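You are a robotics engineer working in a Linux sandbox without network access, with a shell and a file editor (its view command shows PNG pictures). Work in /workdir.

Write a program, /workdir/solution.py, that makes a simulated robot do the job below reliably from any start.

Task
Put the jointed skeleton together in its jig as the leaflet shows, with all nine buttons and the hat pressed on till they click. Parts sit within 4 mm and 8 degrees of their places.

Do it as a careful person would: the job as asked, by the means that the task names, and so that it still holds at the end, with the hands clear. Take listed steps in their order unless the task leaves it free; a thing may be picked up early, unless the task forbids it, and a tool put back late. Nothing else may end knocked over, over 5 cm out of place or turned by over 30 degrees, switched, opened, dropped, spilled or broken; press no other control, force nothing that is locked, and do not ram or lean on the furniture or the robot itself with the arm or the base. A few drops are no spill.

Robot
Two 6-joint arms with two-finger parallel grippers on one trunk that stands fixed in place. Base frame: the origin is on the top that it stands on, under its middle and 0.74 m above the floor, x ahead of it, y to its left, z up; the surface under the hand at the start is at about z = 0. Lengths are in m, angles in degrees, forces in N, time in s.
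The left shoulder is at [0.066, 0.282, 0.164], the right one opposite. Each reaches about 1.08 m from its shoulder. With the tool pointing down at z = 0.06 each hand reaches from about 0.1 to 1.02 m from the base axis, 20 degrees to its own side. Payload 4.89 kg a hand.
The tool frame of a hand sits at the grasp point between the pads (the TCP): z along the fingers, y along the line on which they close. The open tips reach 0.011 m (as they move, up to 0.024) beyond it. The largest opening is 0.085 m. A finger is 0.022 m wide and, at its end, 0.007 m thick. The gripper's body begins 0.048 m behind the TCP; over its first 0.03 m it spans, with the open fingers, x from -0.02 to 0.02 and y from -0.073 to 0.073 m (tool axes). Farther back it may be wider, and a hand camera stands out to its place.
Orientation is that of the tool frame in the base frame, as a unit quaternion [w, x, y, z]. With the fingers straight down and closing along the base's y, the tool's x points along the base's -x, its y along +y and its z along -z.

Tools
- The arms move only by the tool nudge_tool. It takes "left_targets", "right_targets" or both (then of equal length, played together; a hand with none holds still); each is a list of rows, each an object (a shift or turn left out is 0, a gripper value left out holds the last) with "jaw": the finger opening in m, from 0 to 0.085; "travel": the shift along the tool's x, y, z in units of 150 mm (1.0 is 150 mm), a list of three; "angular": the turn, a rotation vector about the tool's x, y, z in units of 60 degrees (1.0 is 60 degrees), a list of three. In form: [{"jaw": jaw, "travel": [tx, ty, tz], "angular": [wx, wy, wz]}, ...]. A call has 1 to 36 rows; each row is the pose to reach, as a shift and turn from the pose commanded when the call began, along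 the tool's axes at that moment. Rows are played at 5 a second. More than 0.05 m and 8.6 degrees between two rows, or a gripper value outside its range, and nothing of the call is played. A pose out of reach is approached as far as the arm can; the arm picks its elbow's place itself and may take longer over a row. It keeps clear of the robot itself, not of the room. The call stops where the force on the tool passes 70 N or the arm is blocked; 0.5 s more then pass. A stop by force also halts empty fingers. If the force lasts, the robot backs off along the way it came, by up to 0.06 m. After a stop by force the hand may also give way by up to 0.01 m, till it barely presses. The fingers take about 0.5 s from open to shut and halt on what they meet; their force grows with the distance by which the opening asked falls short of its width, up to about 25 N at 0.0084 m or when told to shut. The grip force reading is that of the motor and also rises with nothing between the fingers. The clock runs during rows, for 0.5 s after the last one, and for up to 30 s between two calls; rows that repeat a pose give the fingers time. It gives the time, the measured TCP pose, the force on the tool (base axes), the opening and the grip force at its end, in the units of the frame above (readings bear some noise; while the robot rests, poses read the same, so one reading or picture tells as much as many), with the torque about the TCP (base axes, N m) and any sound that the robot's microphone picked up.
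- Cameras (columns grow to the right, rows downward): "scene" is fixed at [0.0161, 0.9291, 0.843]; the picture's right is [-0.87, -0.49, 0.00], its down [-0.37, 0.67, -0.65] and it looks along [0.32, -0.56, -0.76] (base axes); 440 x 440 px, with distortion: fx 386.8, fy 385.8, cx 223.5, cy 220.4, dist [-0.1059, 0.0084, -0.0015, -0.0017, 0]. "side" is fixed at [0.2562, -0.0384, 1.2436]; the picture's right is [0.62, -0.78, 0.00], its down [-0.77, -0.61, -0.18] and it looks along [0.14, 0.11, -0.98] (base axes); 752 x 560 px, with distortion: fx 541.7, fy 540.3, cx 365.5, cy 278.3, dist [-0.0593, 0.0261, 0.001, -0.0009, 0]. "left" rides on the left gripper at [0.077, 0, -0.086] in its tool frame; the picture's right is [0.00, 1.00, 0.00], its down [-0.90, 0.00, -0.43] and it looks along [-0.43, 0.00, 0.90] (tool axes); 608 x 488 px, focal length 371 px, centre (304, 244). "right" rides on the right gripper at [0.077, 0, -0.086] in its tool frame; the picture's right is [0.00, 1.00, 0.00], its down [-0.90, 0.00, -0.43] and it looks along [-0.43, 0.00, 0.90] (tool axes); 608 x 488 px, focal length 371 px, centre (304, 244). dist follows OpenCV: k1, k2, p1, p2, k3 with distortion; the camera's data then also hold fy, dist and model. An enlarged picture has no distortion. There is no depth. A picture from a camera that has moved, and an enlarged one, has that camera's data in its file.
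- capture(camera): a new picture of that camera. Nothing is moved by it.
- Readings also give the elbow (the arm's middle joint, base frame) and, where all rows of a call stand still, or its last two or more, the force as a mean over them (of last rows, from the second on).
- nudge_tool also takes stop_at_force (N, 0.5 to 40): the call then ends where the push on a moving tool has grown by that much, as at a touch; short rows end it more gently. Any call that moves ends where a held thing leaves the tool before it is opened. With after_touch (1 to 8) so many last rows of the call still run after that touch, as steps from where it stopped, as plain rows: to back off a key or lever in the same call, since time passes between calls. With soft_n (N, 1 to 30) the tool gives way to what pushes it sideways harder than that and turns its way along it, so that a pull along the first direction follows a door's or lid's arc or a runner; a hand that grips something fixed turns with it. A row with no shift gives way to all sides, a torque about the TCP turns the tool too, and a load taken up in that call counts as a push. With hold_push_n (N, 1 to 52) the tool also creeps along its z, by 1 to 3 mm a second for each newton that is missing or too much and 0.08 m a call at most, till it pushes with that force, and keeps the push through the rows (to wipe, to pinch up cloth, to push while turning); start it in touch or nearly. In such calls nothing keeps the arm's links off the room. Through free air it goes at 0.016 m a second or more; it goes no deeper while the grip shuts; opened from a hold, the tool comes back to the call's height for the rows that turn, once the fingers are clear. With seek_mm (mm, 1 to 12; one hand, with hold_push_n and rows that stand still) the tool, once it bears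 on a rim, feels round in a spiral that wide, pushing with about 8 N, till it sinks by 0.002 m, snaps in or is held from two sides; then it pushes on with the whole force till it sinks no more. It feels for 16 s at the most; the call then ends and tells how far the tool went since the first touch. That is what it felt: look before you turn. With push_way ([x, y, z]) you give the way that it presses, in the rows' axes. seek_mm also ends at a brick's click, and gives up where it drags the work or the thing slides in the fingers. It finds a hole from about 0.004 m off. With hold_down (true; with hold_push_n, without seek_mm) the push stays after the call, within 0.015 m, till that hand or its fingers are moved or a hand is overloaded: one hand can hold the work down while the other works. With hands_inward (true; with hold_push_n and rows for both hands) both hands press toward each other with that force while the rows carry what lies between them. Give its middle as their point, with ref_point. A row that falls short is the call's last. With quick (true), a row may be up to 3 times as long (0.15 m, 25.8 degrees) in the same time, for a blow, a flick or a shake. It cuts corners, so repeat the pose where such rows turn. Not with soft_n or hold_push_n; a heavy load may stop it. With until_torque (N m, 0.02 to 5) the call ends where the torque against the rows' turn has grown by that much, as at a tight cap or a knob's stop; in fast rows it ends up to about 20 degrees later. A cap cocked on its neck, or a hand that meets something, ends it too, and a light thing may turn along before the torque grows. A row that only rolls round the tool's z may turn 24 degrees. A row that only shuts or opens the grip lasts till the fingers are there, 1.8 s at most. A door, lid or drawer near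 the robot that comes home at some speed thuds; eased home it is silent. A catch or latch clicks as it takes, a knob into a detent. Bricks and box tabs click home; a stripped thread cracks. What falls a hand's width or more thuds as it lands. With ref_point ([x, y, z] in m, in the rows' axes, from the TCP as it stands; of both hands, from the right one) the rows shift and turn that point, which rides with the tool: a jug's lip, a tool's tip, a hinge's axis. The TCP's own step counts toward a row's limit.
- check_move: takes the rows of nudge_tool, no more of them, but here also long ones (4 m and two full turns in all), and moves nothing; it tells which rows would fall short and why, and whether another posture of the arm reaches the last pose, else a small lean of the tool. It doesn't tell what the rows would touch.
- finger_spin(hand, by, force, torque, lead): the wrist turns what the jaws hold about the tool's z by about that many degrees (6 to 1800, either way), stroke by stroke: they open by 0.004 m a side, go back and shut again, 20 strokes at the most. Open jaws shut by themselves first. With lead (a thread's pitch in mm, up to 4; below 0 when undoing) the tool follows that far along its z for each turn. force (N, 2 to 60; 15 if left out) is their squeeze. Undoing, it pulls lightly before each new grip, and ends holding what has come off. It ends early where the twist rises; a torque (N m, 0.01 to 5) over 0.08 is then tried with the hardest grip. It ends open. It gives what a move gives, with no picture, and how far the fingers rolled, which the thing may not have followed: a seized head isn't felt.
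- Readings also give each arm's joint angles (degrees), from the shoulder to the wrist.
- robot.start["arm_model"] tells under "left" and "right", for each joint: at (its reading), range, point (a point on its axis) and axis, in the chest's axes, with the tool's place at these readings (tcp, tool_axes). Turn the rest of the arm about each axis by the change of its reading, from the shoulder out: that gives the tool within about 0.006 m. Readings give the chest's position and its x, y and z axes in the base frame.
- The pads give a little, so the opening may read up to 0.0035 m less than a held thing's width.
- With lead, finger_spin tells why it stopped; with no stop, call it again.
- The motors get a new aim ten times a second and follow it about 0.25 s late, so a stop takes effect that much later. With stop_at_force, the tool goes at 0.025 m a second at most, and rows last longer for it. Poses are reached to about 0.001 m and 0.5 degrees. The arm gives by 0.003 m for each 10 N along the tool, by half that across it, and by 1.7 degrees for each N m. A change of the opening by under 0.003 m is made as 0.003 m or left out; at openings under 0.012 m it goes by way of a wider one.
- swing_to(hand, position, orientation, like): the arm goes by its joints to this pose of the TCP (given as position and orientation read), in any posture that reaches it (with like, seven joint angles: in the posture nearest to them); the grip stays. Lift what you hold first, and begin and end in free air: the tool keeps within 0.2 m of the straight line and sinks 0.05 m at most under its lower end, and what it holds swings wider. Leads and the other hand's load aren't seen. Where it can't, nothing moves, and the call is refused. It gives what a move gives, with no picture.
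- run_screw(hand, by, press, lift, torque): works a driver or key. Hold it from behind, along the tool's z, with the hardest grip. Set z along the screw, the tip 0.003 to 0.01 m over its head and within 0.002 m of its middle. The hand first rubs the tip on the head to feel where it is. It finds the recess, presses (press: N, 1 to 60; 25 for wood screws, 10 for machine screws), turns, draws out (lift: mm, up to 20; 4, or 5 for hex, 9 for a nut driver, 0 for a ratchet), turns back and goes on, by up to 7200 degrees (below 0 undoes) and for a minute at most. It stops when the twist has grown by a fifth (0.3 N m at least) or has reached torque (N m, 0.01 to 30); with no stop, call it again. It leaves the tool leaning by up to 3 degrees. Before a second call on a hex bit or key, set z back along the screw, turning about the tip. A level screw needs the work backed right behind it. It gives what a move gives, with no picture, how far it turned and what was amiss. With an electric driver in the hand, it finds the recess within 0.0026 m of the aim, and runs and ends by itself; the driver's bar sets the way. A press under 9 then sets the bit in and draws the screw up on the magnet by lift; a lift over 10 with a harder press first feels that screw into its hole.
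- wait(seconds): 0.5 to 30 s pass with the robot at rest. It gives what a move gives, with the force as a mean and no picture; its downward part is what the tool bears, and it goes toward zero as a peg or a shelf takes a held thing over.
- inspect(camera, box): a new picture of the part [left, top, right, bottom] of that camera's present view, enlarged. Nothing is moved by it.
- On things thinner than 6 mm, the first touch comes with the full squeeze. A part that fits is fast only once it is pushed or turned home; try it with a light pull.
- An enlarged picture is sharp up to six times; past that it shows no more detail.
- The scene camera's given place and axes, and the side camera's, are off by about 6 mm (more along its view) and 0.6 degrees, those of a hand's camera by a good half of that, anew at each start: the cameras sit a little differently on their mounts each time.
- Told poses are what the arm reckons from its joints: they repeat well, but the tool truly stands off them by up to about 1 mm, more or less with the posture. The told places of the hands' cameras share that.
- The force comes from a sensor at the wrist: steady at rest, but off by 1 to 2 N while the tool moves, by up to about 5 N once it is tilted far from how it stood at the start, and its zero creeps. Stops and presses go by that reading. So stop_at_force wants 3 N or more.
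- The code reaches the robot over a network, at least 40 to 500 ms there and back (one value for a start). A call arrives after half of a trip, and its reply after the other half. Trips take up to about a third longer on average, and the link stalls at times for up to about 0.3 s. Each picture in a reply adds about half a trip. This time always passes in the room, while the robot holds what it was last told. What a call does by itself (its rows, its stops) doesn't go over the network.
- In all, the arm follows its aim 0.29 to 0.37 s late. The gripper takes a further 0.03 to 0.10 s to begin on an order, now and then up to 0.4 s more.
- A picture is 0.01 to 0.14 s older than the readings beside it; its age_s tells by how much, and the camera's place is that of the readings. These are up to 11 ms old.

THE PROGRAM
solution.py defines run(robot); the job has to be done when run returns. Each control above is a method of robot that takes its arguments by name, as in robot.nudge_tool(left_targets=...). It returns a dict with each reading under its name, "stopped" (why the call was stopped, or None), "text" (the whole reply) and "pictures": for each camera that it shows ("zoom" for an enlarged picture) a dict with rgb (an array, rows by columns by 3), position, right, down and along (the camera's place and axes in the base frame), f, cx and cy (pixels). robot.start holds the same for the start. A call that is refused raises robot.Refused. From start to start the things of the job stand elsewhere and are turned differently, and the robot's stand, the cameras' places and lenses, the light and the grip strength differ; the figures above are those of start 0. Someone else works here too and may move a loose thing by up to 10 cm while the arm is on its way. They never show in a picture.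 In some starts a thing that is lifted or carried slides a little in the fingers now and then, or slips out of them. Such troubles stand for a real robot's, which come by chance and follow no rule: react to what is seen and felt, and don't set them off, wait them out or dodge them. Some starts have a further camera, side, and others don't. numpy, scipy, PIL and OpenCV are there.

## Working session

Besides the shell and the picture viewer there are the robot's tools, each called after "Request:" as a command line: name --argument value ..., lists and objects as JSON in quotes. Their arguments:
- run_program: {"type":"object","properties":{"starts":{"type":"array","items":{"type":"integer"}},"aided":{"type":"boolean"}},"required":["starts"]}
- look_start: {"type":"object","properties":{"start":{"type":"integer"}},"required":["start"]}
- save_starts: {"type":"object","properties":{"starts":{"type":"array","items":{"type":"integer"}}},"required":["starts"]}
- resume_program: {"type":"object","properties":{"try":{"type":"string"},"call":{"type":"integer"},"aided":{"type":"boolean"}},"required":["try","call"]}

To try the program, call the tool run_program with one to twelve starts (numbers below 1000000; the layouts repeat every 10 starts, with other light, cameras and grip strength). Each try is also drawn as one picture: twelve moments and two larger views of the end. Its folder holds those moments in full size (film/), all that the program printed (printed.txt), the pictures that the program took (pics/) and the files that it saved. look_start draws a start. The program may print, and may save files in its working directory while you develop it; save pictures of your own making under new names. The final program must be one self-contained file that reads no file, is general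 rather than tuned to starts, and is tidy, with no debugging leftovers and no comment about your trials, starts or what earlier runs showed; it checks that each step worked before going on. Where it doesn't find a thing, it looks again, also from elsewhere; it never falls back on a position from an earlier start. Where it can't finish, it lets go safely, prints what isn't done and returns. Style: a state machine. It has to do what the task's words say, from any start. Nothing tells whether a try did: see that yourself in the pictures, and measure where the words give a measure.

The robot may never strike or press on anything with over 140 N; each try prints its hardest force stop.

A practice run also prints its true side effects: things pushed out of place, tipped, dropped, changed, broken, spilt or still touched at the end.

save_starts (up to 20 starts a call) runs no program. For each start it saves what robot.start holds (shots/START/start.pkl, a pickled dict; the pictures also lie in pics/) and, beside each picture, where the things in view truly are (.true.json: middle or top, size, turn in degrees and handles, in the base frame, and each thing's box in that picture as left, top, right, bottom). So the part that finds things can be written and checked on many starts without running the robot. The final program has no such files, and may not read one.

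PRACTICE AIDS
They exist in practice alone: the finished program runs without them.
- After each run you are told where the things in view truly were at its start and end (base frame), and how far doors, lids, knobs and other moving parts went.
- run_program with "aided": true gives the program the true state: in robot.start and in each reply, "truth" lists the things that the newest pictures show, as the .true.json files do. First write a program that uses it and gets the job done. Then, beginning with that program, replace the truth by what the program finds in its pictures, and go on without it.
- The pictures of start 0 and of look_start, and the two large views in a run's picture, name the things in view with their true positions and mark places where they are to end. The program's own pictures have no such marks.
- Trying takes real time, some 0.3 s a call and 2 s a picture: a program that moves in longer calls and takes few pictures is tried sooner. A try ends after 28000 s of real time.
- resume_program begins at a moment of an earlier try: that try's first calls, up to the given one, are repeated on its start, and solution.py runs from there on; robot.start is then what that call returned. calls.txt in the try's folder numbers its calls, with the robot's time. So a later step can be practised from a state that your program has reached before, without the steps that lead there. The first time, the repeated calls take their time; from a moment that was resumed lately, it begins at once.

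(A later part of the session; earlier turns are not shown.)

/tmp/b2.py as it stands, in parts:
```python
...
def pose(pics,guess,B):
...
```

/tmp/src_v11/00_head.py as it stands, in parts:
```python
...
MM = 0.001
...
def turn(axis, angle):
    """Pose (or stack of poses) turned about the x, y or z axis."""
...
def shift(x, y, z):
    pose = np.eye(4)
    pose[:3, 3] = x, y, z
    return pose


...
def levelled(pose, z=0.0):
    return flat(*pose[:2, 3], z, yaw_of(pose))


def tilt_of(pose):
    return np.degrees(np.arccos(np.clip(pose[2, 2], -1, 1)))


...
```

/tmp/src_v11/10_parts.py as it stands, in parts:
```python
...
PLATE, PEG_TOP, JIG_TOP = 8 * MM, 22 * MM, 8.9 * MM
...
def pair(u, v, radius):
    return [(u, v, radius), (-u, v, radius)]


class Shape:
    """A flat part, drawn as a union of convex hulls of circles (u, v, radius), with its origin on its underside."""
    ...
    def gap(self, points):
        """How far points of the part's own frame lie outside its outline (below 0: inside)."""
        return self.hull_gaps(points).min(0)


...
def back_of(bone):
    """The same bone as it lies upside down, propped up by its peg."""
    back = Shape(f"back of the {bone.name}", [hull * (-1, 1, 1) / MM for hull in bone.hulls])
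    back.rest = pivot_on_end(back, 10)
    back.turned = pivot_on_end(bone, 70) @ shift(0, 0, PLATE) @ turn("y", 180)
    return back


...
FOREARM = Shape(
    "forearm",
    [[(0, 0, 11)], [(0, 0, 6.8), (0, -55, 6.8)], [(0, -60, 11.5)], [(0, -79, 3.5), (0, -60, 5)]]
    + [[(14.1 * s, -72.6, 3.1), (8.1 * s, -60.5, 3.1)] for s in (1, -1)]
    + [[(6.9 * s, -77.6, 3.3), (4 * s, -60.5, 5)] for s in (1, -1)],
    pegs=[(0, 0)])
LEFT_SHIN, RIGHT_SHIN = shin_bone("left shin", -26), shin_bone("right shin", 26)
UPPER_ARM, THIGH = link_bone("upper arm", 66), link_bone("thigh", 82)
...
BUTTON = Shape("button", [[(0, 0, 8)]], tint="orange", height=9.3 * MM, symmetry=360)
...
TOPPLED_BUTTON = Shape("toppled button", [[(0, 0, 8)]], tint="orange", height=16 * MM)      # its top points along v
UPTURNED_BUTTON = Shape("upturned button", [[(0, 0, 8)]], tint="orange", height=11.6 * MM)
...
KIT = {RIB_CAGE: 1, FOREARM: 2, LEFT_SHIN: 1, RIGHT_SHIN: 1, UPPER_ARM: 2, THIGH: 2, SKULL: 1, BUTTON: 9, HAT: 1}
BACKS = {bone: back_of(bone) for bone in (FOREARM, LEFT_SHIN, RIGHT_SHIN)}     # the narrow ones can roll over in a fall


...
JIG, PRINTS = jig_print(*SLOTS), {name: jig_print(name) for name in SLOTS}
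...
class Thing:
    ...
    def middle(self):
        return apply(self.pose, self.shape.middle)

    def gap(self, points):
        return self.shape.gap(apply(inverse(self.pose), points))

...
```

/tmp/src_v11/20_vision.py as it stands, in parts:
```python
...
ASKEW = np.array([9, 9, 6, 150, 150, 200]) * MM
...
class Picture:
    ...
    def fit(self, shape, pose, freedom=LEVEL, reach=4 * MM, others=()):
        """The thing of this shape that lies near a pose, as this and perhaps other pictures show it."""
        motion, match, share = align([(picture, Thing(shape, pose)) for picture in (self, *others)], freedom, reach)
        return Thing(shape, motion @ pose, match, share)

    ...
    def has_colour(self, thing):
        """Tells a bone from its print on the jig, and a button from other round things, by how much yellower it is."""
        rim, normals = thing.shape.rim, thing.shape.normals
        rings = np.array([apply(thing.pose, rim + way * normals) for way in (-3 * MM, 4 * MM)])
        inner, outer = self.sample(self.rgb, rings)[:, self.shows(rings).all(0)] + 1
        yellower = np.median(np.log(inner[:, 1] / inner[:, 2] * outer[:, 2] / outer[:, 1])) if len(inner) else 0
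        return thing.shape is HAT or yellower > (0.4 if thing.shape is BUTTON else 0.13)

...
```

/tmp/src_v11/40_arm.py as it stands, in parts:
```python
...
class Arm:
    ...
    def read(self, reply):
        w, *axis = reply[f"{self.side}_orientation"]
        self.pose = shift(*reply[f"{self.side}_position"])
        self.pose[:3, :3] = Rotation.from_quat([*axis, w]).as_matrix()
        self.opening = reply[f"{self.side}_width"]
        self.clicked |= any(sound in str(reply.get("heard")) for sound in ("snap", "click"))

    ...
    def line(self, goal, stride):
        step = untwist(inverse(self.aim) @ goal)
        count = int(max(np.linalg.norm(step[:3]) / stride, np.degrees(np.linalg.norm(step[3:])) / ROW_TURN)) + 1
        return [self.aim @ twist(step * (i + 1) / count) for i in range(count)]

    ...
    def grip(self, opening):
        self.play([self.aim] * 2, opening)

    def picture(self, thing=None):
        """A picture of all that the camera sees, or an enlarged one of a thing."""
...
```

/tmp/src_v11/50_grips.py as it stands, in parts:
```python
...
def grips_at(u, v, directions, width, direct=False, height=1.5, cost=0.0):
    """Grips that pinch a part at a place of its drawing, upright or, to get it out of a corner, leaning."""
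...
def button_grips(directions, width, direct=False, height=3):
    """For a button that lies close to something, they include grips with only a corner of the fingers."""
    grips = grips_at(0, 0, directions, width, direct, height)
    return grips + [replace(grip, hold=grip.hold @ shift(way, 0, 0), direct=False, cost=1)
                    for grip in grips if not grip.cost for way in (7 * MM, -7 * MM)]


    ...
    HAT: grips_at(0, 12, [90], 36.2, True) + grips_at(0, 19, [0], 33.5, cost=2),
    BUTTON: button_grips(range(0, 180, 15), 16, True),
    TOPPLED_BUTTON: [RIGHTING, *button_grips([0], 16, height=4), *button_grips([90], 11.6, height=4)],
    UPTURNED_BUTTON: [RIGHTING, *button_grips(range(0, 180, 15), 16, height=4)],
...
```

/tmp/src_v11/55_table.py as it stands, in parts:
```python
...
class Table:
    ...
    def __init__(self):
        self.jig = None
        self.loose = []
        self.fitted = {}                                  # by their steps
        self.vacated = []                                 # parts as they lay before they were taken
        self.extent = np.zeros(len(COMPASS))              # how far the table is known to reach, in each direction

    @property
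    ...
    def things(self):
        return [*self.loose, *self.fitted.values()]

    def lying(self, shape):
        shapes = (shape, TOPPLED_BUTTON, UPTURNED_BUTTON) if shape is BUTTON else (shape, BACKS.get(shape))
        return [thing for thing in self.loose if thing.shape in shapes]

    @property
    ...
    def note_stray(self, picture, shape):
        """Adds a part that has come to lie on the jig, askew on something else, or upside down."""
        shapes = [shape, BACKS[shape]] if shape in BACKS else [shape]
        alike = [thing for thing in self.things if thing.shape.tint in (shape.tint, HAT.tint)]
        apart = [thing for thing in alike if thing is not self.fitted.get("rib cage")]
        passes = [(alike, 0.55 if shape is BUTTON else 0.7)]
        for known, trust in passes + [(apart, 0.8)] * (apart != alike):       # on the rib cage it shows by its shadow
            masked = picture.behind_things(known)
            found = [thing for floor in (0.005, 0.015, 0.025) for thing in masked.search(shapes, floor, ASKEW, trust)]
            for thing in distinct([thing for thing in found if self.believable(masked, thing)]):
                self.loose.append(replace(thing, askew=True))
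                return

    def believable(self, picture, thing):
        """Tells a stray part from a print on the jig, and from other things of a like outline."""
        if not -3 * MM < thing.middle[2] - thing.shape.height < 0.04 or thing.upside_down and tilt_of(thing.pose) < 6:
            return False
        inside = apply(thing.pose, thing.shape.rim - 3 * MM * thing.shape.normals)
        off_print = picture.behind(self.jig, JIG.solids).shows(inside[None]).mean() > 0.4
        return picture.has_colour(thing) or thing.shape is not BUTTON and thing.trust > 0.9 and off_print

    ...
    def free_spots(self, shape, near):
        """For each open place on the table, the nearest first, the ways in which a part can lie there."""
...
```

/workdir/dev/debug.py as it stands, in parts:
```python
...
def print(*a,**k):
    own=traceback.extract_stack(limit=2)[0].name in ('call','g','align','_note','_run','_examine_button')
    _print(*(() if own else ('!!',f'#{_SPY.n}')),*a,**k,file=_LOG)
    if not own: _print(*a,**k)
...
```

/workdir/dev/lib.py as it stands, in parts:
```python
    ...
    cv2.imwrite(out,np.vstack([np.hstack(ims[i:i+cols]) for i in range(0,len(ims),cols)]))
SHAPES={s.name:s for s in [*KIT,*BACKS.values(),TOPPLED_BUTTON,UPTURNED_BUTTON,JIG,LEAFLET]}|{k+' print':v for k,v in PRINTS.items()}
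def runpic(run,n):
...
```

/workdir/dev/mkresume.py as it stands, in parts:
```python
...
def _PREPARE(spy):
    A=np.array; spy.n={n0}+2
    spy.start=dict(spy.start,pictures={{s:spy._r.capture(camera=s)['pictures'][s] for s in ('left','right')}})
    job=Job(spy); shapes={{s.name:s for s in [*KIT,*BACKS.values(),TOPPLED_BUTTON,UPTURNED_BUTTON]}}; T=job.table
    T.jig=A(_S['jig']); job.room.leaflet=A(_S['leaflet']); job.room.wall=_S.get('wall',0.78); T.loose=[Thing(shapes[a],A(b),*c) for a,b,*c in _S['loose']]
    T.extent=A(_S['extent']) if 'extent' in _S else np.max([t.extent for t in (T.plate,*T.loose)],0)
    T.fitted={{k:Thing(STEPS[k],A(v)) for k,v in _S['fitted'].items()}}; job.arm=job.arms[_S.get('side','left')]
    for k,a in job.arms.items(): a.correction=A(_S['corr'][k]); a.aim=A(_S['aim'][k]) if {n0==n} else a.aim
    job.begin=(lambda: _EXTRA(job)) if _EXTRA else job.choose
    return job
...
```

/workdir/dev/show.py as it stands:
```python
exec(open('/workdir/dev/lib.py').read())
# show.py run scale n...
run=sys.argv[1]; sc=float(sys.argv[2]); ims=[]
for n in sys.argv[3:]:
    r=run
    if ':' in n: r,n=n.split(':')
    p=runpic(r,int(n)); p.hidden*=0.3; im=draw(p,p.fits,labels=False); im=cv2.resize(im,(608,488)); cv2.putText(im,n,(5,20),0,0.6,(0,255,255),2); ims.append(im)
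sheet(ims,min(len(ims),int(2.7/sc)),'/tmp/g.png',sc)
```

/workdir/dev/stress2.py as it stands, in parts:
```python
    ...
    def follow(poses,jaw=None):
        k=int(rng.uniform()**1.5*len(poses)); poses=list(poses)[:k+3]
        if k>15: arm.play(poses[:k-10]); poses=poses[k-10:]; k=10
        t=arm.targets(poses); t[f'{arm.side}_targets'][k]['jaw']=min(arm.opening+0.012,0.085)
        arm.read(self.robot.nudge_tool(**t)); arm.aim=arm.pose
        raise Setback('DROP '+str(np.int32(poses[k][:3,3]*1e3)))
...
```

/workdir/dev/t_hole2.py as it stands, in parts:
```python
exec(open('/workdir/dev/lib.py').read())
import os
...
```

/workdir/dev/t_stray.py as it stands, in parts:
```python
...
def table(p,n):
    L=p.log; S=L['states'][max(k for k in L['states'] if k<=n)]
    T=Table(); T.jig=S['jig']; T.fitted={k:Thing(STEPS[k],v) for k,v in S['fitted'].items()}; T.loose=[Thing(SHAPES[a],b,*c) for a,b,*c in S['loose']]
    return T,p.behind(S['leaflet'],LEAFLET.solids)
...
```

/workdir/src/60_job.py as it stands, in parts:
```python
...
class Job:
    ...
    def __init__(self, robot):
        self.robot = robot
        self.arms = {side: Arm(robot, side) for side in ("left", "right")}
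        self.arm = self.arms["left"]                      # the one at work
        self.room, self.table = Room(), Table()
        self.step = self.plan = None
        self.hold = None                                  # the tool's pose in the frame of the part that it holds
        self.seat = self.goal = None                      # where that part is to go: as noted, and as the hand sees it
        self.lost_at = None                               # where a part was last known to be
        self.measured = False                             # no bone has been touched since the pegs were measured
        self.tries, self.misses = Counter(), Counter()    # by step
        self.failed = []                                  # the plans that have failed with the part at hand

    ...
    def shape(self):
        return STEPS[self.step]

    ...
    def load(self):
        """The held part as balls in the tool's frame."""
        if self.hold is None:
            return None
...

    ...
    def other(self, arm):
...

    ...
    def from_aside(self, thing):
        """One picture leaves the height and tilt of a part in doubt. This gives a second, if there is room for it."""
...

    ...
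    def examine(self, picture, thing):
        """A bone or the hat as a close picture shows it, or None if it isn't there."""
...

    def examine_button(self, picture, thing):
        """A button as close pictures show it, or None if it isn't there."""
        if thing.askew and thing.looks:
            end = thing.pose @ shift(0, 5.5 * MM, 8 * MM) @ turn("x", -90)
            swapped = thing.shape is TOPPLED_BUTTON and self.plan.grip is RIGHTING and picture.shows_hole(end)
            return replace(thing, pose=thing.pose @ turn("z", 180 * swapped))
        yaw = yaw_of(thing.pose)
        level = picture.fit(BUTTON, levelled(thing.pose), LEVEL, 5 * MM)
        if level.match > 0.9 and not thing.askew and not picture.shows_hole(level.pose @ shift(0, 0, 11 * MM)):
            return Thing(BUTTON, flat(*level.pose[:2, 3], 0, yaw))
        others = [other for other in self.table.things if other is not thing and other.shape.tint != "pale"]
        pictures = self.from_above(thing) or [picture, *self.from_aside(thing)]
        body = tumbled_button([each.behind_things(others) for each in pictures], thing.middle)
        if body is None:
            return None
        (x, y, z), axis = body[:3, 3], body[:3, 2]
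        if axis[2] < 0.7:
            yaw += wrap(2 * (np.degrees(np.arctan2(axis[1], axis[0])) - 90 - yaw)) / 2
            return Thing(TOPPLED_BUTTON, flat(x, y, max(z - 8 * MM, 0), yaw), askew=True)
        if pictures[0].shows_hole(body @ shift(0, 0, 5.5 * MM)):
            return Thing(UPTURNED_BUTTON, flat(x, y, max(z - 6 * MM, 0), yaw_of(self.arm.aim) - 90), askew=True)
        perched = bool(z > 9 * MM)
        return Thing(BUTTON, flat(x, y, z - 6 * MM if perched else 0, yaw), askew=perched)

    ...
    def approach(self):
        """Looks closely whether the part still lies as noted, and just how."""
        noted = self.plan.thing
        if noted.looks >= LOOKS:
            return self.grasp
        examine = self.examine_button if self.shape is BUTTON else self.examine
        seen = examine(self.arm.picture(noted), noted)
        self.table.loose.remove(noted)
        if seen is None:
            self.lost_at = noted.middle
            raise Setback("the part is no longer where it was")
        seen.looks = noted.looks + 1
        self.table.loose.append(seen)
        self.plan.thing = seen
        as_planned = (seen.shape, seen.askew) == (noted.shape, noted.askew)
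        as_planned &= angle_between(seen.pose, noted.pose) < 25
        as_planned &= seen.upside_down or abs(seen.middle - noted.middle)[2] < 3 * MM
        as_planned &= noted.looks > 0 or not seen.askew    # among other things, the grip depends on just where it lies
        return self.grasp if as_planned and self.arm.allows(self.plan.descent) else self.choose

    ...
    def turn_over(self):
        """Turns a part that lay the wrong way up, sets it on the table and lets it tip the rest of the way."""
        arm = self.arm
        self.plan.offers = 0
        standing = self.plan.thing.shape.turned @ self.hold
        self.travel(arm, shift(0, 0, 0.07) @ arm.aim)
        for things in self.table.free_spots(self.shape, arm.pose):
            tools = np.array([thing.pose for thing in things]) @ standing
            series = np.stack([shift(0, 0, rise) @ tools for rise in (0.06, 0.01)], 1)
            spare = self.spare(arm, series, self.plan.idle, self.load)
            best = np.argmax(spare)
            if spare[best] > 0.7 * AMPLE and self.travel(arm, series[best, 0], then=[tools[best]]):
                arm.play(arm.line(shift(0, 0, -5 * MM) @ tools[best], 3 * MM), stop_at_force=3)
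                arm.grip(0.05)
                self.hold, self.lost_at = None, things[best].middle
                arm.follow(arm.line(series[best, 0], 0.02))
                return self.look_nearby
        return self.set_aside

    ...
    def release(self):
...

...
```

```bash
cd /workdir && python3 - <<'EOF'
import re
def sub(f,a,b,n=1):
    s=open(f).read(); assert s.count(a)>=1,(f,a); open(f,'w').write(s.replace(a,b,n))
sub('src/10_parts.py','''BACKS = {bone: back_of(bone) for bone in (FOREARM, LEFT_SHIN, RIGHT_SHIN)}     # the narrow ones can roll over in a fall
''','''SLENDER = (FOREARM, LEFT_SHIN, RIGHT_SHIN, UPPER_ARM, THIGH)      # in a fall, these can roll over or land on an edge
BACKS = {bone: back_of(bone) for bone in SLENDER if len(bone.pegs)}
ON_EDGE = Shape("shaft on its edge", [pair(3.9, 25, 0.1) + pair(3.9, -25, 0.1)], height=17.5 * MM, symmetry=2)
ON_EDGE.wall, ON_EDGE.turned = 13.6 * MM, shift(-0.01, 0, 3 * MM) @ turn("y", 35)
''')
sub('src/50_grips.py','''    BUTTON: button_grips(range(0, 180, 15), 16, True),
''','''    ON_EDGE: [grip for v in (0, 12, -12) for grip in grips_at(0, v, [0], 8, True, height=10, cost=abs(v) / 10)],
    BUTTON: button_grips(range(0, 180, 15), 16, True),
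''')
sub('src/55_table.py','''        shapes = (shape, TOPPLED_BUTTON, UPTURNED_BUTTON) if shape is BUTTON else (shape, BACKS.get(shape))
        return [thing for thing in self.loose if thing.shape in shapes]
''','''        ways = [TOPPLED_BUTTON, UPTURNED_BUTTON] if shape is BUTTON else [BACKS.get(shape), ON_EDGE] * (shape in SLENDER)
        return [thing for thing in self.loose if thing.shape in (shape, *ways)]
''')
sub('src/55_table.py','''        self.vacated = []                                 # parts as they lay before they were taken
''','''        self.vacated = []                                 # parts as they lay before they were taken
        self.mistaken = []                                # strays that a closer look didn't bear out
''')
sub('src/55_table.py','''askew on something else, or upside down."""''','''askew on something else, upside down or on its edge."""''')
sub('src/55_table.py','''        passes = [(alike, 0.55 if shape is BUTTON else 0.7)]
        for known, trust in passes + [(apart, 0.8)] * (apart != alike):       # on the rib cage it shows by its shadow
''','''        passes = [(shapes, alike, 0.55 if shape is BUTTON else 0.7)]
        passes += [(shapes, apart, 0.8)] * (apart != alike)                   # on the rib cage it shows by its shadow
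        passes += [([ON_EDGE], apart, 0.75)] * (shape in SLENDER)
        for shapes, known, trust in passes:
''')
sub('src/55_table.py','''        if not -3 * MM < thing.middle[2] - thing.shape.height < 0.04 or thing.upside_down and tilt_of(thing.pose) < 6:
            return False
''','''        errors = sum(other.shape is thing.shape and other.gap(thing.middle) < 0.015 for other in self.mistaken)
        if errors > 1 or not -3 * MM < thing.middle[2] - thing.shape.height < 0.04:
            return False
        if thing.shape is ON_EDGE:
            on_bone = any(other.gap(thing.outline).min() < 0 for other in self.fitted.values())
            return tilt_of(thing.pose) < 16 and (picture.has_colour(thing) or on_bone)
        if thing.upside_down and tilt_of(thing.pose) < 6:
            return False
''')
sub('src/60_job.py','''    def examine_button(self, picture, thing):''','''    def examine_edge(self, picture, thing):
        """A bone that stands on its edge as close pictures show it, or None if it isn't there."""
        others = self.from_aside(thing)
        fits = [picture.fit(ON_EDGE, levelled(thing.pose, floor), ASKEW, 6 * MM, others)
                for floor in (0, JIG_TOP, JIG_TOP + PLATE, JIG_TOP + 2 * PLATE)]
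        seen = max(fits, key=lambda fit: fit.match)
        return Thing(ON_EDGE, levelled(seen.pose, max(seen.pose[2, 3], 0)), askew=True) if seen.match > 0.6 else None

    def examine_button(self, picture, thing):''')
sub('src/60_job.py','''        examine = self.examine_button if self.shape is BUTTON else self.examine
        seen = examine(self.arm.picture(noted), noted)
        self.table.loose.remove(noted)
        if seen is None:
''','''        examine = self.examine_edge if noted.shape is ON_EDGE else self.examine
        seen = (self.examine_button if self.shape is BUTTON else examine)(self.arm.picture(noted), noted)
        self.table.loose.remove(noted)
        if seen is None:
            self.table.mistaken += [noted] * (noted.askew and self.shape is not BUTTON)
''')
sub('src/60_job.py','''                arm.grip(0.05)
                self.hold, self.lost_at = None, things[best].middle
                arm.follow(arm.line(series[best, 0], 0.02))
''','''                self.lost_at = things[best].middle
                if self.plan.thing.shape is ON_EDGE:      # it leans on the lower finger, which is close to the table
                    self.release()
                    return self.look_nearby
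                arm.grip(0.05)
                self.hold = None
                arm.follow(arm.line(series[best, 0], 0.02))
''')
sub('dev/lib.py','TOPPLED_BUTTON,UPTURNED_BUTTON,JIG','TOPPLED_BUTTON,UPTURNED_BUTTON,ON_EDGE,JIG')
sub('dev/mkresume.py','TOPPLED_BUTTON,UPTURNED_BUTTON]','TOPPLED_BUTTON,UPTURNED_BUTTON,ON_EDGE]')
EOF
grep -n "def levelled" -A6 src/00_head.py; cat dev/debug.py | head -90; grep -n "state" runs/049_start51/log.txt | head -3; python3 dev/mkresume.py 049_start51 359; python3 dev/mkresume.py 049_start55 140
```

```text
64:def levelled(pose, z=0.0):
65-    return flat(*pose[:2, 3], z, yaw_of(pose))
66-
67-
68-def tilt_of(pose):
69-    return np.degrees(np.arccos(np.clip(pose[2, 2], -1, 1)))
70-


# ================================================================ DEBUG LAYER
import pickle, time, traceback
np.set_printoptions(suppress=True, precision=2, linewidth=200)
_LOG=open('log.txt','w',buffering=1); _print=print
def print(*a,**k):
    own=traceback.extract_stack(limit=2)[0].name in ('call','g','align','_note','_run','_examine_button')
    _print(*(() if own else ('!!',f'#{_SPY.n}')),*a,**k,file=_LOG)
    if not own: _print(*a,**k)
_T0=time.time(); _N=[0]; _PICS=[]; _FITS=[]
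def _p(pose): return f"({pose[0,3]*1e3:.1f},{pose[1,3]*1e3:.1f},{pose[2,3]*1e3:.1f} y{yaw_of(pose):.1f} t{min(tilt_of(pose),180-tilt_of(pose)):.1f})"
class _Spy:
    def __init__(s, r): s._r=r; s.start=r.start; s.Refused=r.Refused; s.n=0; s.clock=0
    def __getattr__(s, name):
        def call(**kw):
            if s.n>2000 or time.time()-_T0>4200: raise SystemError('debug guard')
            s.n+=1; o=getattr(s._r,name)(**kw)
            if name in ('capture','inspect'):
                _N[0]=s.n; return o
            if name=='check_move':
                if 'every row' not in o['text']: print(f"    #{s.n} check: {len(list(kw.values())[0])} rows: {o['text'][:150]}")
                return o
            side='left' if 'left_targets' in kw or kw.get('hand')=='left' else 'right'
            opts={k:v for k,v in kw.items() if 'targets' not in k}
            extra={k:v for k,v in o.items() if k not in ('head pan, tilt','text','pictures','stopped','clock','chest position','chest axes') and not k.startswith(('left','right','stopped','hardest press','stops so far'))}
            if 'out of reach' in o['text']: print('    #%d'%s.n,[l for l in o['text'].split('\n') if 'out of reach' in l][0][:200])
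            if opts or extra or o.get('stopped') or VERBOSE:
                st=(o.get('stopped') or ''); st='STOP' if 'as much as was asked' in st else st[:200]
                print(f"    #{s.n} {side[0]} n={len(kw.get(side+'_targets',[]))} {list(opts.values())} -> p={np.array(o.get(side+'_position'))*1e3} F={o.get(side+'_contact_force')} w={o.get(side+'_width')} {extra or ''} {st}")
            s.clock=o.get('clock'); return o
        return call
VERBOSE=False
def _wrap_state(name):
    f=getattr(Job,name)
    def g(self,*a):
        if name=='choose':
            T=self.table
            _STATES[_SPY.n]=dict(jig=T.jig,leaflet=self.room.leaflet,wall=self.room.wall,extent=T.extent,side=self.arm.side,loose=[(t.shape.name,t.pose,t.match,t.share,t.askew) for t in T.loose],fitted={k:t.pose for k,t in T.fitted.items()},corr={k:a.correction for k,a in self.arms.items()},aim={k:a.aim for k,a in self.arms.items()},mount={k:a.mount for k,a in self.arms.items()})
            n0=_SPY.n
        r=f(self,*a)
        if name=='choose' and r==self.approach:
            p=self.plan; print(f"[{_SPY.clock}s @{n0} {time.time()-_T0:.0f}s] {self.step}: {p.arm.side} at {_p(p.thing.pose)} offers={p.offers} lean={180-tilt_of(p.grip.hold):.0f} w={p.grip.width*1e3:.0f} idle={p.idle[0]} cost={p.cost:.1f}{' ASKEW' if p.thing.askew else ''}")
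        if name=='survey':
            print('survey',_SPY.clock,f'{time.time()-_T0:.0f}s','jig',_p(self.table.jig),'leaflet',_p(self.room.leaflet),'wall',self.room.wall,[(a.side,untwist(a.correction)*1e3) for a in self.arms.values()])
            print('  counts',{k.name:len(self.table.lying(k)) for k in KIT if len(self.table.lying(k))!=KIT[k]} or 'complete')
        if name in ('search','press','set_aside','recover','measure','look_nearby','turn_over','make_room','shove'): print(f'  #{_SPY.n} {name} ->',r.__name__)
        if name=='insert': print(f'    insert done, clicked={self.arm.clicked}')
        return r
    g.__name__=name; setattr(Job,name,g)
_STATES={}
for _n in ('choose','survey','set_aside','recover','search','press','measure','look_nearby','turn_over','make_room','shove'): _wrap_state(_n)
_align=align
def align(sights,freedom,reach):
    r=_align(sights,freedom,reach); fr=traceback.extract_stack(limit=5); who=[f.name for f in fr[:-1]]
    if not {'search','calibrate','<listcomp>','<genexpr>','note_stray'}&set(who) and not ('remeasure' in who and 'fit_or_askew' in who):
        mid=np.mean([t.middle for _,t in sights],0); d=untwist(r[0]); R=_PICS[-1]['pose'][:3,:3]
        print(f"    pic#{_N[0]} {who[-2]}/{sights[0][1].shape.name if who[-1]=='fit' else 'assembly'}: d={(apply(r[0],mid)-mid)@R*1e3} rot={np.degrees(d[3:])@R} match={r[1]:.2f} share={r[2]:.2f}")
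        _FITS.append((_N[0],[(next((k+' print' for k,v in PRINTS.items() if v is t.shape),t.shape.name),t.pose,r[0]@t.pose) for _,t in sights]))
    return r
_dev=Arm.develop
def _develop(self,data):
    _PICS.append(dict(n=_N[0],side=self.side,pose=self.pose,opening=self.opening,corr=self.correction,data={k:v for k,v in data.items() if k!='rgb'})); return _dev(self,data)
Arm.develop=_develop
_eb=Job.examine_button
def _examine_button(self,picture,thing):
    r=_eb(self,picture,thing)
    if r is None or r.askew or thing.askew: print(f"    pic#{_N[0]} BUTTON ->",r and (r.shape.name,_p(r.pose),r.askew))
    return r
Job.examine_button=_examine_button
_feel=Arm.feel
def _note(self,goal,force,*a):
    _feel(self,goal,force,*a); print(f"       short {self.short_of(goal)*1e3:.1f} side {(inverse(self.pose)@goal)[:2,3]*1e3}")
Arm.feel=_note
_PREPARE=None
def run(robot): _run(robot)
def _run(robot):
    global _SPY
    _SPY=_Spy(robot)
    try: (_PREPARE(_SPY) if _PREPARE else Job(_SPY)).run()
    finally:
        print('END clock',_SPY.clock,'calls',_SPY.n,'pics',len(_PICS),f'{time.time()-_T0:.0f}s')
        pickle.dump(dict(states=_STATES,pics=_PICS,fits=_FITS),open('log.pkl','wb'))
[68, 78, 101, 112, 134, 161, 177, 194, 219, 227, 247, 271, 296, 313, 339, 366, 369, 379, 382, 392, 395, 405, 408, 421, 434, 444, 461, 471, 484, 494, 507, 517, 530, 543]
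[70, 90, 104, 124, 147, 175, 183, 205, 227]
```

```bash
cd /workdir && python3 - <<'EOF'
def sub(f,a,b,n=1):
    s=open(f).read(); assert s.count(a)>=1,(f,a); open(f,'w').write(s.replace(a,b,n))
sub('src/60_job.py','''        arm = self.arm
        self.plan.offers = 0
        standing = self.plan.thing.shape.turned @ self.hold
''','''        arm, on_edge = self.arm, self.plan.thing.shape is ON_EDGE
        self.plan.offers = 0
        standing = self.plan.thing.shape.turned @ self.hold
''')
sub('src/60_job.py','self.table.free_spots(self.shape, arm.pose):','self.table.free_spots(THIGH if on_edge else self.shape, arm.pose):')
sub('src/60_job.py','''                if self.plan.thing.shape is ON_EDGE:      # it leans''','''                if on_edge:                               # it leans''')
EOF
python3 dev/mkresume.py 049_start51 366; cat >> /tmp/resume.py <<'EOF'
def _EXTRA(job):
    job.step='right shin'; job.lost_at=np.array([0.44,-0.408,0.05])
    ch=job.choose
    def choose():
        if 'right shin' in job.table.fitted: return None
        return ch()
    job.choose=choose
    return job.look_nearby
EOF
./build.sh /tmp/resume.py
```

```text
1852 solution.py
```

Request:
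resume_program --try "049_start51" --call 366

```text
start 51: the program ran to its end; ended at 1657 s after 479 calls; force stops 0; side effects: none; picture: runs/050_start51/film.png
truly, at the start (base frame, m): rib cage middle [0.194, 0.204, 0.011], turned 55.0 degrees; forearm bone middle [0.199, 0.431, 0.011], turned 47.0 degrees; shin bone middle [0.277, 0.343, 0.011], turned -81.0 degrees; forearm bone middle [0.307, -0.435, 0.011], turned 142.0 degrees; shin bone middle [0.62, -0.597, 0.011], turned -66.0 degrees; skull middle [0.498, -0.711, 0.007], turned -130.0 degrees; upper arm bone middle [0.403, 0.339, 0.004], turned 65.0 degrees; thigh bone middle [0.378, 0.214, 0.004], turned -137.0 degrees; upper arm bone middle [0.298, -0.715, 0.004], turned -65.0 degrees; thigh bone middle [0.57, -0.491, 0.004], turned -37.0 degrees; orange button middle [0.665, 0.193, 0.006], turned -120.0 degrees; orange button middle [0.459, 0.154, 0.006], turned 43.0 degrees; orange button middle [0.297, 0.422, 0.006], turned -138.0 degrees; orange button middle [0.451, 0.193, 0.006], turned -168.0 degrees; orange button middle [0.427, -0.465, 0.006], turned -142.0 degrees; orange button middle [0.146, -0.484, 0.006], turned 142.0 degrees
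truly, at the end (base frame, m): rib cage middle [0.295, -0.121, 0.02], turned 0.0 degrees; forearm bone middle [0.399, -0.158, 0.02], turned 14.0 degrees; shin bone middle [0.237, -0.296, 0.02], turned 6.0 degrees; forearm bone middle [0.195, -0.158, 0.02], turned -8.0 degrees; shin bone middle [0.353, -0.296, 0.02], turned -6.0 degrees; skull middle [0.498, -0.711, 0.007], turned -130.0 degrees; upper arm bone middle [0.403, 0.339, 0.004], turned 65.0 degrees; thigh bone middle [0.378, 0.214, 0.004], turned -137.0 degrees; upper arm bone middle [0.298, -0.715, 0.004], turned -65.0 degrees; thigh bone middle [0.57, -0.491, 0.004], turned -37.0 degrees; orange button middle [0.665, 0.193, 0.006], turned -120.0 degrees; orange button middle [0.459, 0.154, 0.006], turned 43.0 degrees; orange button middle [0.297, 0.422, 0.006], turned -138.0 degrees; orange button middle [0.451, 0.193, 0.006], turned -168.0 degrees; orange button middle [0.427, -0.465, 0.006], turned -142.0 degrees; orange button middle [0.146, -0.484, 0.006], turned 142.0 degrees
right shin: the part is no longer where it was
right shin: the part is no longer where it was
right shin: the part is no longer where it was
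right shin: the part is no longer where it was
right shin: stopped in row 5 (right hand): the held thing left the tool; the commanded pose is now the measured one
right shin: stopped in row 7 (right hand): the held thing left the tool; the commanded pose is now the measured one
Not done: left upper arm, right upper arm, left thigh, right thigh, skull, neck button, left shoulder button, right shoulder button, left elbow button, right elbow button, left hip button, right hip button, left knee button, right knee button, hat.
```

```bash
cd /workdir; cut -c1-210 runs/050_start51/log.txt | head -80
```

```text
  #371 look_nearby -> choose
[627.7s @371 321s] right shin: right at (467.3,-429.4,11.5 y164.4 t3.3) offers=3 lean=0 w=8 idle=60.0 cost=0.8 ASKEW
    pic#377 examine_edge/shaft on its edge: d=[-3.12  0.47 -1.43] rot=[1.49 5.31 0.01] match=0.74 share=1.00
    pic#377 examine_edge/shaft on its edge: d=[-3.71  0.27  7.42] rot=[ 1.19  4.53 -0.06] match=0.80 share=1.00
    pic#377 examine_edge/shaft on its edge: d=[-4.16  0.06 15.39] rot=[ 0.36  4.24 -0.11] match=0.81 share=1.00
    pic#377 examine_edge/shaft on its edge: d=[-4.65 -0.16 23.42] rot=[-0.82  3.66 -0.2 ] match=0.81 share=1.00
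[632.0s @379 325s] right shin: right at (467.0,-431.5,1.4 y164.6 t0.0) offers=3 lean=0 w=8 idle=60.0 cost=0.8 ASKEW
    pic#385 examine_edge/shaft on its edge: d=[-1.29  0.12 -1.07] rot=[1.89 5.2  0.04] match=0.82 share=1.00
    pic#385 examine_edge/shaft on its edge: d=[-1.41  0.09  8.02] rot=[-0.01  4.1   0.03] match=0.80 share=1.00
    pic#385 examine_edge/shaft on its edge: d=[-3.27  0.1  15.96] rot=[-0.24  4.46  0.03] match=0.81 share=1.00
    pic#385 examine_edge/shaft on its edge: d=[-7.83  0.1  24.46] rot=[-1.56  2.77  0.07] match=0.79 share=1.00
    #393 r n=11 [6] -> p=[ 467.1 -430.8   32. ] F=[-0.7, -0.1, 0.0] w=0.0148  
       short -1.0 side [-0.37 -0.35]
  #397 turn_over -> set_aside
    #401 r n=12 [3] -> p=[ 470.2 -419.6   31.9] F=[0.5, -0.4, 1.2] w=0.0081  STOP
       short 9.3 side [ 0.34 -0.42]
  #403 set_aside -> choose
[660.9s @403 347s] right shin: right at (470.0,-420.0,0.0 y-105.8 t0.0) offers=3 lean=0 w=8 idle=60.0 cost=4.1
    pic#409 examine_edge/shaft on its edge: d=[-1.41  0.19 -0.83] rot=[2.04 4.28 0.36] match=0.84 share=1.00
    pic#409 examine_edge/shaft on its edge: d=[-1.6   0.14  8.38] rot=[-1.69  2.67  0.38] match=0.84 share=1.00
    pic#409 examine_edge/shaft on its edge: d=[-1.58  0.18 16.34] rot=[-1.79  2.71  0.38] match=0.84 share=1.00
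    pic#409 examine_edge/shaft on its edge: d=[-10.54   0.13  24.92] rot=[-1.6   2.1   0.44] match=0.81 share=1.00
[665.2s @411 351s] right shin: right at (470.0,-420.4,0.9 y-106.1 t0.0) offers=3 lean=0 w=8 idle=60.0 cost=3.9 ASKEW
    pic#417 examine_edge/shaft on its edge: d=[-1.45  0.47 -0.93] rot=[1.88 4.47 0.05] match=0.84 share=1.00
    pic#417 examine_edge/shaft on its edge: d=[-1.55  0.44  8.12] rot=[-0.78  4.02  0.14] match=0.84 share=1.00
    pic#417 examine_edge/shaft on its edge: d=[-1.55  0.48 16.12] rot=[-1.    3.76  0.13] match=0.83 share=1.00
    pic#417 examine_edge/shaft on its edge: d=[-11.64   0.5   24.87] rot=[-1.72  1.85  0.1 ] match=0.83 share=1.00
    #422 r n=10 [6] -> p=[ 458.9 -417.4   33. ] F=[-0.6, -0.3, 0.0] w=0.0152  
       short 0.2 side [0.42 0.07]
    #429 r n=20 [3] -> p=[ 492.8 -436.    34.3] F=[0.0, -1.5, 2.9] w=0.0085  
    #430 r n=2 [3] -> p=[ 492.8 -436.    34.2] F=[-0.6, -1.4, 2.7] w=0.0085  STOP
  #432 turn_over -> look_nearby
  #439 look_nearby -> choose
  #462 search -> choose
[835.6s @462 533s] right shin: right at (494.6,-474.3,5.7 y163.8 t3.9) offers=3 lean=0 w=8 idle=60.0 cost=1.9 ASKEW
    pic#468 examine_edge/shaft on its edge: d=[-2.74 -1.07  2.33] rot=[15.04 -1.15 -0.33] match=0.72 share=1.00
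    pic#468 examine_edge/shaft on its edge: d=[-2.62 -0.47 11.16] rot=[15.11 -1.71 -0.33] match=0.72 share=1.00
    pic#468 examine_edge/shaft on its edge: d=[-7.    0.21 18.68] rot=[12.13 -2.94 -0.63] match=0.70 share=1.00
    pic#468 examine_edge/shaft on its edge: d=[-17.91   1.39  25.2 ] rot=[ 9.04 -6.66 -2.28] match=0.61 share=1.00
[840.0s @470 537s] right shin: right at (501.0,-472.9,0.0 y163.6 t0.0) offers=3 lean=0 w=8 idle=60.0 cost=1.9 ASKEW
    pic#476 examine_edge/shaft on its edge: d=[-2.89  4.42  2.31] rot=[ 6.84 -1.47 -0.28] match=0.66 share=1.00
    pic#476 examine_edge/shaft on its edge: d=[-2.9   4.51 11.08] rot=[ 9.26 -1.91 -0.26] match=0.68 share=1.00
    pic#476 examine_edge/shaft on its edge: d=[-2.71  4.64 18.6 ] rot=[ 5.92 -3.97 -0.73] match=0.58 share=1.00
    pic#476 examine_edge/shaft on its edge: d=[-7.    4.63 13.44] rot=[ 15.74 -10.14  -1.13] match=0.32 share=1.00
    #484 r n=10 [6] -> p=[ 500.8 -468.9   32. ] F=[-0.5, -0.1, 0.7] w=0.0155  
       short 0.2 side [0.29 0.3 ]
  #488 turn_over -> set_aside
    #492 r n=12 [3] -> p=[ 499.2 -480.1   31.1] F=[-0.6, -0.4, 0.8] w=0.0081  STOP
       short 7.2 side [-0.59 -0.72]
  #494 set_aside -> choose
[867.2s @494 557s] right shin: right at (500.0,-480.0,0.0 y164.2 t0.0) offers=3 lean=0 w=8 idle=60.0 cost=2.1
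    pic#500 examine_edge/shaft on its edge: d=[2.19 0.52 1.08] rot=[ 0.15 -2.17  0.07] match=0.67 share=1.00
    pic#500 examine_edge/shaft on its edge: d=[1.04 0.56 9.34] rot=[-6.19 -2.13 -0.04] match=0.67 share=1.00
    pic#500 examine_edge/shaft on its edge: d=[-12.91   0.52  15.97] rot=[-4.95 -5.76 -0.24] match=0.80 share=1.00
    pic#500 examine_edge/shaft on its edge: d=[-12.59   0.5   23.45] rot=[-10.71  -5.79  -0.61] match=0.67 share=1.00
[871.5s @502 560s] right shin: right at (502.1,-465.4,1.0 y164.7 t0.0) offers=3 lean=0 w=8 idle=60.0 cost=2.1 ASKEW
    pic#508 examine_edge/shaft on its edge: d=[ 2.06 -1.41 -1.2 ] rot=[-3.27 -5.6   0.38] match=0.80 share=1.00
    pic#508 examine_edge/shaft on its edge: d=[ 2.21 -1.35  7.65] rot=[-2.76 -6.27  0.45] match=0.68 share=1.00
    pic#508 examine_edge/shaft on its edge: d=[-5.48 -1.54 14.08] rot=[-11.98  -6.5   -0.06] match=0.56 share=1.00
    pic#508 examine_edge/shaft on its edge: d=[-6.96 -1.52 21.84] rot=[-11.61  -6.91  -0.11] match=0.55 share=1.00
    #516 r n=10 [6] -> p=[ 499.  -478.1   32.8] F=[-0.5, 0.5, -0.1] w=0.0148  
       short -0.3 side [-0.71 -0.01]
  #520 turn_over -> set_aside
    #524 r n=12 [3] -> p=[ 496.4 -492.7   32.9] F=[-0.4, 0.3, 1.2] w=0.0081  STOP
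       short 9.4 side [-0.54 -0.01]
  #526 set_aside -> choose
[898.8s @526 580s] right shin: right at (500.0,-480.0,0.0 y164.5 t0.0) offers=3 lean=0 w=8 idle=60.0 cost=0.9
    pic#532 examine_edge/shaft on its edge: d=[ 2.48  0.2  -1.64] rot=[-3.59 -6.24 -0.09] match=0.70 share=1.00
    pic#532 examine_edge/shaft on its edge: d=[2.16 0.31 7.61] rot=[ 2.43 -5.84  0.23] match=0.81 share=1.00
    pic#532 examine_edge/shaft on its edge: d=[-4.62  0.26 14.3 ] rot=[-4.32 -7.76 -0.3 ] match=0.55 share=1.00
    pic#532 examine_edge/shaft on its edge: d=[-7.1   0.24 21.87] rot=[-8.86 -6.86 -0.58] match=0.54 share=1.00
[903.1s @534 583s] right shin: right at (500.4,-480.5,1.4 y164.2 t0.0) offers=3 lean=0 w=8 idle=60.0 cost=0.9 ASKEW
    pic#540 examine_edge/shaft on its edge: d=[ 1.24  0.64 -0.78] rot=[-3.97 -5.51 -0.4 ] match=0.70 share=1.00
    pic#540 examine_edge/shaft on its edge: d=[0.99 0.76 8.55] rot=[ 2.73 -5.48 -0.05] match=0.78 share=1.00
    pic#540 examine_edge/shaft on its edge: d=[ 1.33  0.74 16.13] rot=[-2.97 -6.07 -0.46] match=0.65 share=1.00
    pic#540 examine_edge/shaft on its edge: d=[-8.83  0.83 22.85] rot=[-4.32 -7.32 -0.57] match=0.62 share=1.00
    #548 r n=10 [6] -> p=[ 500.6 -479.3   32.3] F=[-0.9, -0.1, 0.7] w=0.0148  
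       short 0.0 side [ 0.61 -0.23]
  #552 turn_over -> set_aside
    #556 r n=12 [3] -> p=[ 500.1 -479.8   32.1] F=[0.2, -0.1, 0.9] w=0.0081  STOP
```

```bash
cd /workdir && grep -v "pic#\|short" runs/050_start51/log.txt | cut -c1-170 | tail -n +28 | head -70; python3 -c "
import pickle
L=pickle.load(open('/workdir/runs/050_start51/log.pkl','rb')); print([p['n'] for p in L['pics']][:40])"
```

```text
[898.8s @526 580s] right shin: right at (500.0,-480.0,0.0 y164.5 t0.0) offers=3 lean=0 w=8 idle=60.0 cost=0.9
[903.1s @534 583s] right shin: right at (500.4,-480.5,1.4 y164.2 t0.0) offers=3 lean=0 w=8 idle=60.0 cost=0.9 ASKEW
    #548 r n=10 [6] -> p=[ 500.6 -479.3   32.3] F=[-0.9, -0.1, 0.7] w=0.0148  
  #552 turn_over -> set_aside
    #556 r n=12 [3] -> p=[ 500.1 -479.8   32.1] F=[0.2, -0.1, 0.9] w=0.0081  STOP
  #558 set_aside -> choose
[930.3s @558 603s] right shin: right at (500.0,-480.0,0.0 y164.5 t0.0) offers=3 lean=0 w=8 idle=60.0 cost=2.1
[934.7s @566 607s] right shin: right at (499.1,-480.5,0.6 y164.7 t0.0) offers=3 lean=0 w=8 idle=60.0 cost=2.1 ASKEW
    #580 r n=10 [6] -> p=[ 502.6 -468.6   34.5] F=[-0.4, -0.8, 0.0] w=0.0152  STOP
    #587 r n=20 [3] -> p=[ 492.5 -466.3   33.9] F=[-1.1, -1.7, 2.3] w=0.0085  
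    #588 r n=2 [3] -> p=[ 492.5 -466.2   33.8] F=[-0.5, -1.8, 2.1] w=0.0085  STOP
  #590 turn_over -> look_nearby
  #597 look_nearby -> choose
  #610 search -> choose
[1062.2s @610 743s] right shin: right at (507.8,-468.1,7.0 y-14.4 t11.5) offers=0 lean=0 w=14 idle=60.0 cost=9.0 ASKEW
!! #613 right shin: the part is no longer where it was
  #613 recover -> look_nearby
  #620 look_nearby -> choose
  #643 search -> choose
[1221.9s @643 929s] right shin: right at (495.3,-501.9,7.3 y166.0 t7.4) offers=3 lean=0 w=8 idle=60.0 cost=1.8 ASKEW
[1226.5s @651 933s] right shin: right at (503.9,-509.5,0.6 y164.1 t0.0) offers=3 lean=0 w=8 idle=60.0 cost=2.0 ASKEW
!! #659 right shin: the part is no longer where it was
  #659 recover -> look_nearby
  #666 look_nearby -> choose
  #679 search -> choose
[1323.8s @679 1040s] right shin: right at (507.4,-468.1,9.8 y-14.8 t10.7) offers=0 lean=0 w=14 idle=60.0 cost=9.9 ASKEW
!! #682 right shin: the part is no longer where it was
  #682 recover -> look_nearby
  #689 look_nearby -> choose
  #712 search -> choose
    #716 r n=15 [6] -> p=[ 510.9 -479.3   42.5] F=[-0.5, -0.9, 1.7] w=0.0  STOP
    #717 r n=18 [10] -> p=[ 451.8 -547.6   43. ] F=[0.5, 0.0, -0.5] w=0.0  
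  #718 shove -> look_nearby
  #721 look_nearby -> choose
[1496.5s @721 1229s] right shin: right at (468.7,-474.4,13.6 y9.6 t9.7) offers=3 lean=45 w=14 idle=60.0 cost=6.2 ASKEW
!! #724 right shin: the part is no longer where it was
  #724 recover -> look_nearby
  #727 look_nearby -> choose
[1505.2s @727 1239s] right shin: right at (441.2,-475.2,14.3 y26.0 t10.5) offers=3 lean=45 w=14 idle=60.0 cost=5.0 ASKEW
[1506.8s @730 1240s] right shin: right at (428.2,-477.8,14.8 y33.9 t10.6) offers=3 lean=45 w=14 idle=60.0 cost=4.9 ASKEW
    #736 r n=8 [6] -> p=[ 438.8 -499.    36. ] F=[-1.0, -0.3, 0.2] w=0.0204  
    #743 r n=20 [3] -> p=[ 480.8 -533.1   50.5] F=[0.3, -2.4, 2.0] w=0.0137  
    #744 r n=2 [3] -> p=[ 481.3 -533.2   48.5] F=[0.8, -2.4, 1.2] w=0.0137  STOP
  #746 turn_over -> look_nearby
  #749 look_nearby -> choose
[1533.6s @749 1258s] right shin: right at (471.9,-578.6,-0.3 y169.8 t0.0) offers=3 lean=0 w=14 idle=60.0 cost=0.7
    #758 r n=5 [6] -> p=[ 476.8 -550.9   25.7] F=[-0.6, -0.5, 0.3] w=0.0211  
    #760 r n=5 [] -> p=[ 476.8 -550.9   73.9] F=[-0.5, -0.9, 0.0] w=0.0  stopped in row 5 (right hand): the held thing left the tool; the commanded pose is now the measur
!! #760 right shin: stopped in row 5 (right hand): the held thing left the tool; the commanded pose is now the measured one
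  #763 recover -> look_nearby
  #766 look_nearby -> choose
[1556.4s @766 1270s] right shin: right at (471.2,-580.7,-0.2 y175.5 t0.0) offers=3 lean=0 w=14 idle=60.0 cost=2.0
    #776 r n=5 [6] -> p=[ 473.5 -552.4   25.1] F=[-0.2, 0.0, 0.1] w=0.0204  
    #781 r n=7 [] -> p=[ 343.3 -290.1   72.9] F=[-0.4, -0.2, 0.2] w=0.0  stopped in row 7 (right hand): the held thing left the tool; the commanded pose is now the measur
!! #781 right shin: stopped in row 7 (right hand): the held thing left the tool; the commanded pose is now the measured one
  #784 recover -> look_nearby
  #787 look_nearby -> choose
[1595.9s @787 1296s] right shin: left at (387.1,-273.9,9.2 y-23.8 t0.2) offers=0 lean=0 w=14 idle=60.0 cost=12.1 ASKEW
[1600.5s @798 1300s] right shin: left at (386.8,-274.5,7.9 y-23.7 t0.6) offers=0 lean=0 w=14 idle=60.0 cost=11.8 ASKEW
    #812 l n=6 [6] -> p=[ 375.4 -300.3   33.3] F=[-0.6, 0.2, 2.1] w=0.0204  
    #819 l n=12 [3] -> p=[493.6  40.3  25.6] F=[0.1, -0.3, 0.0] w=0.0137  STOP
  #821 set_aside -> choose
[1634.8s @821 1321s] right shin: left at (504.3,65.0,0.0 y-23.8 t0.0) offers=3 lean=0 w=14 idle=105.0 cost=7.2
    #833 l n=4 [6] -> p=[494.   39.9  25.4] F=[0.2, 0.1, -0.1] w=0.0204  
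    #842 l n=7 [7] -> p=[ 344.  -289.8   34.3] F=[0.1, 0.5, 0.8] w=0.0137  STOP
!! #845 Not done: left upper arm, right upper arm, left thigh, right thigh, skull, neck button, left shoulder button, right shoulder button, left elbow button, right elbo
END clock 1656.5 calls 845 pics 87 1336s
[371, 374, 377, 382, 385, 406, 409, 414, 417, 435, 439, 442, 446, 449, 452, 456, 459, 462, 465, 468, 473, 476, 497, 500, 505, 508, 529, 532, 537, 540, 561, 564, 569, 572, 593, 597, 600, 604, 607, 610]
```

```bash
cd /workdir && python3 dev/show.py 050_start51 0.65 374 435 439 465 468 593 597 613 2>&1 | tail -3
```

```text
(no output)
```

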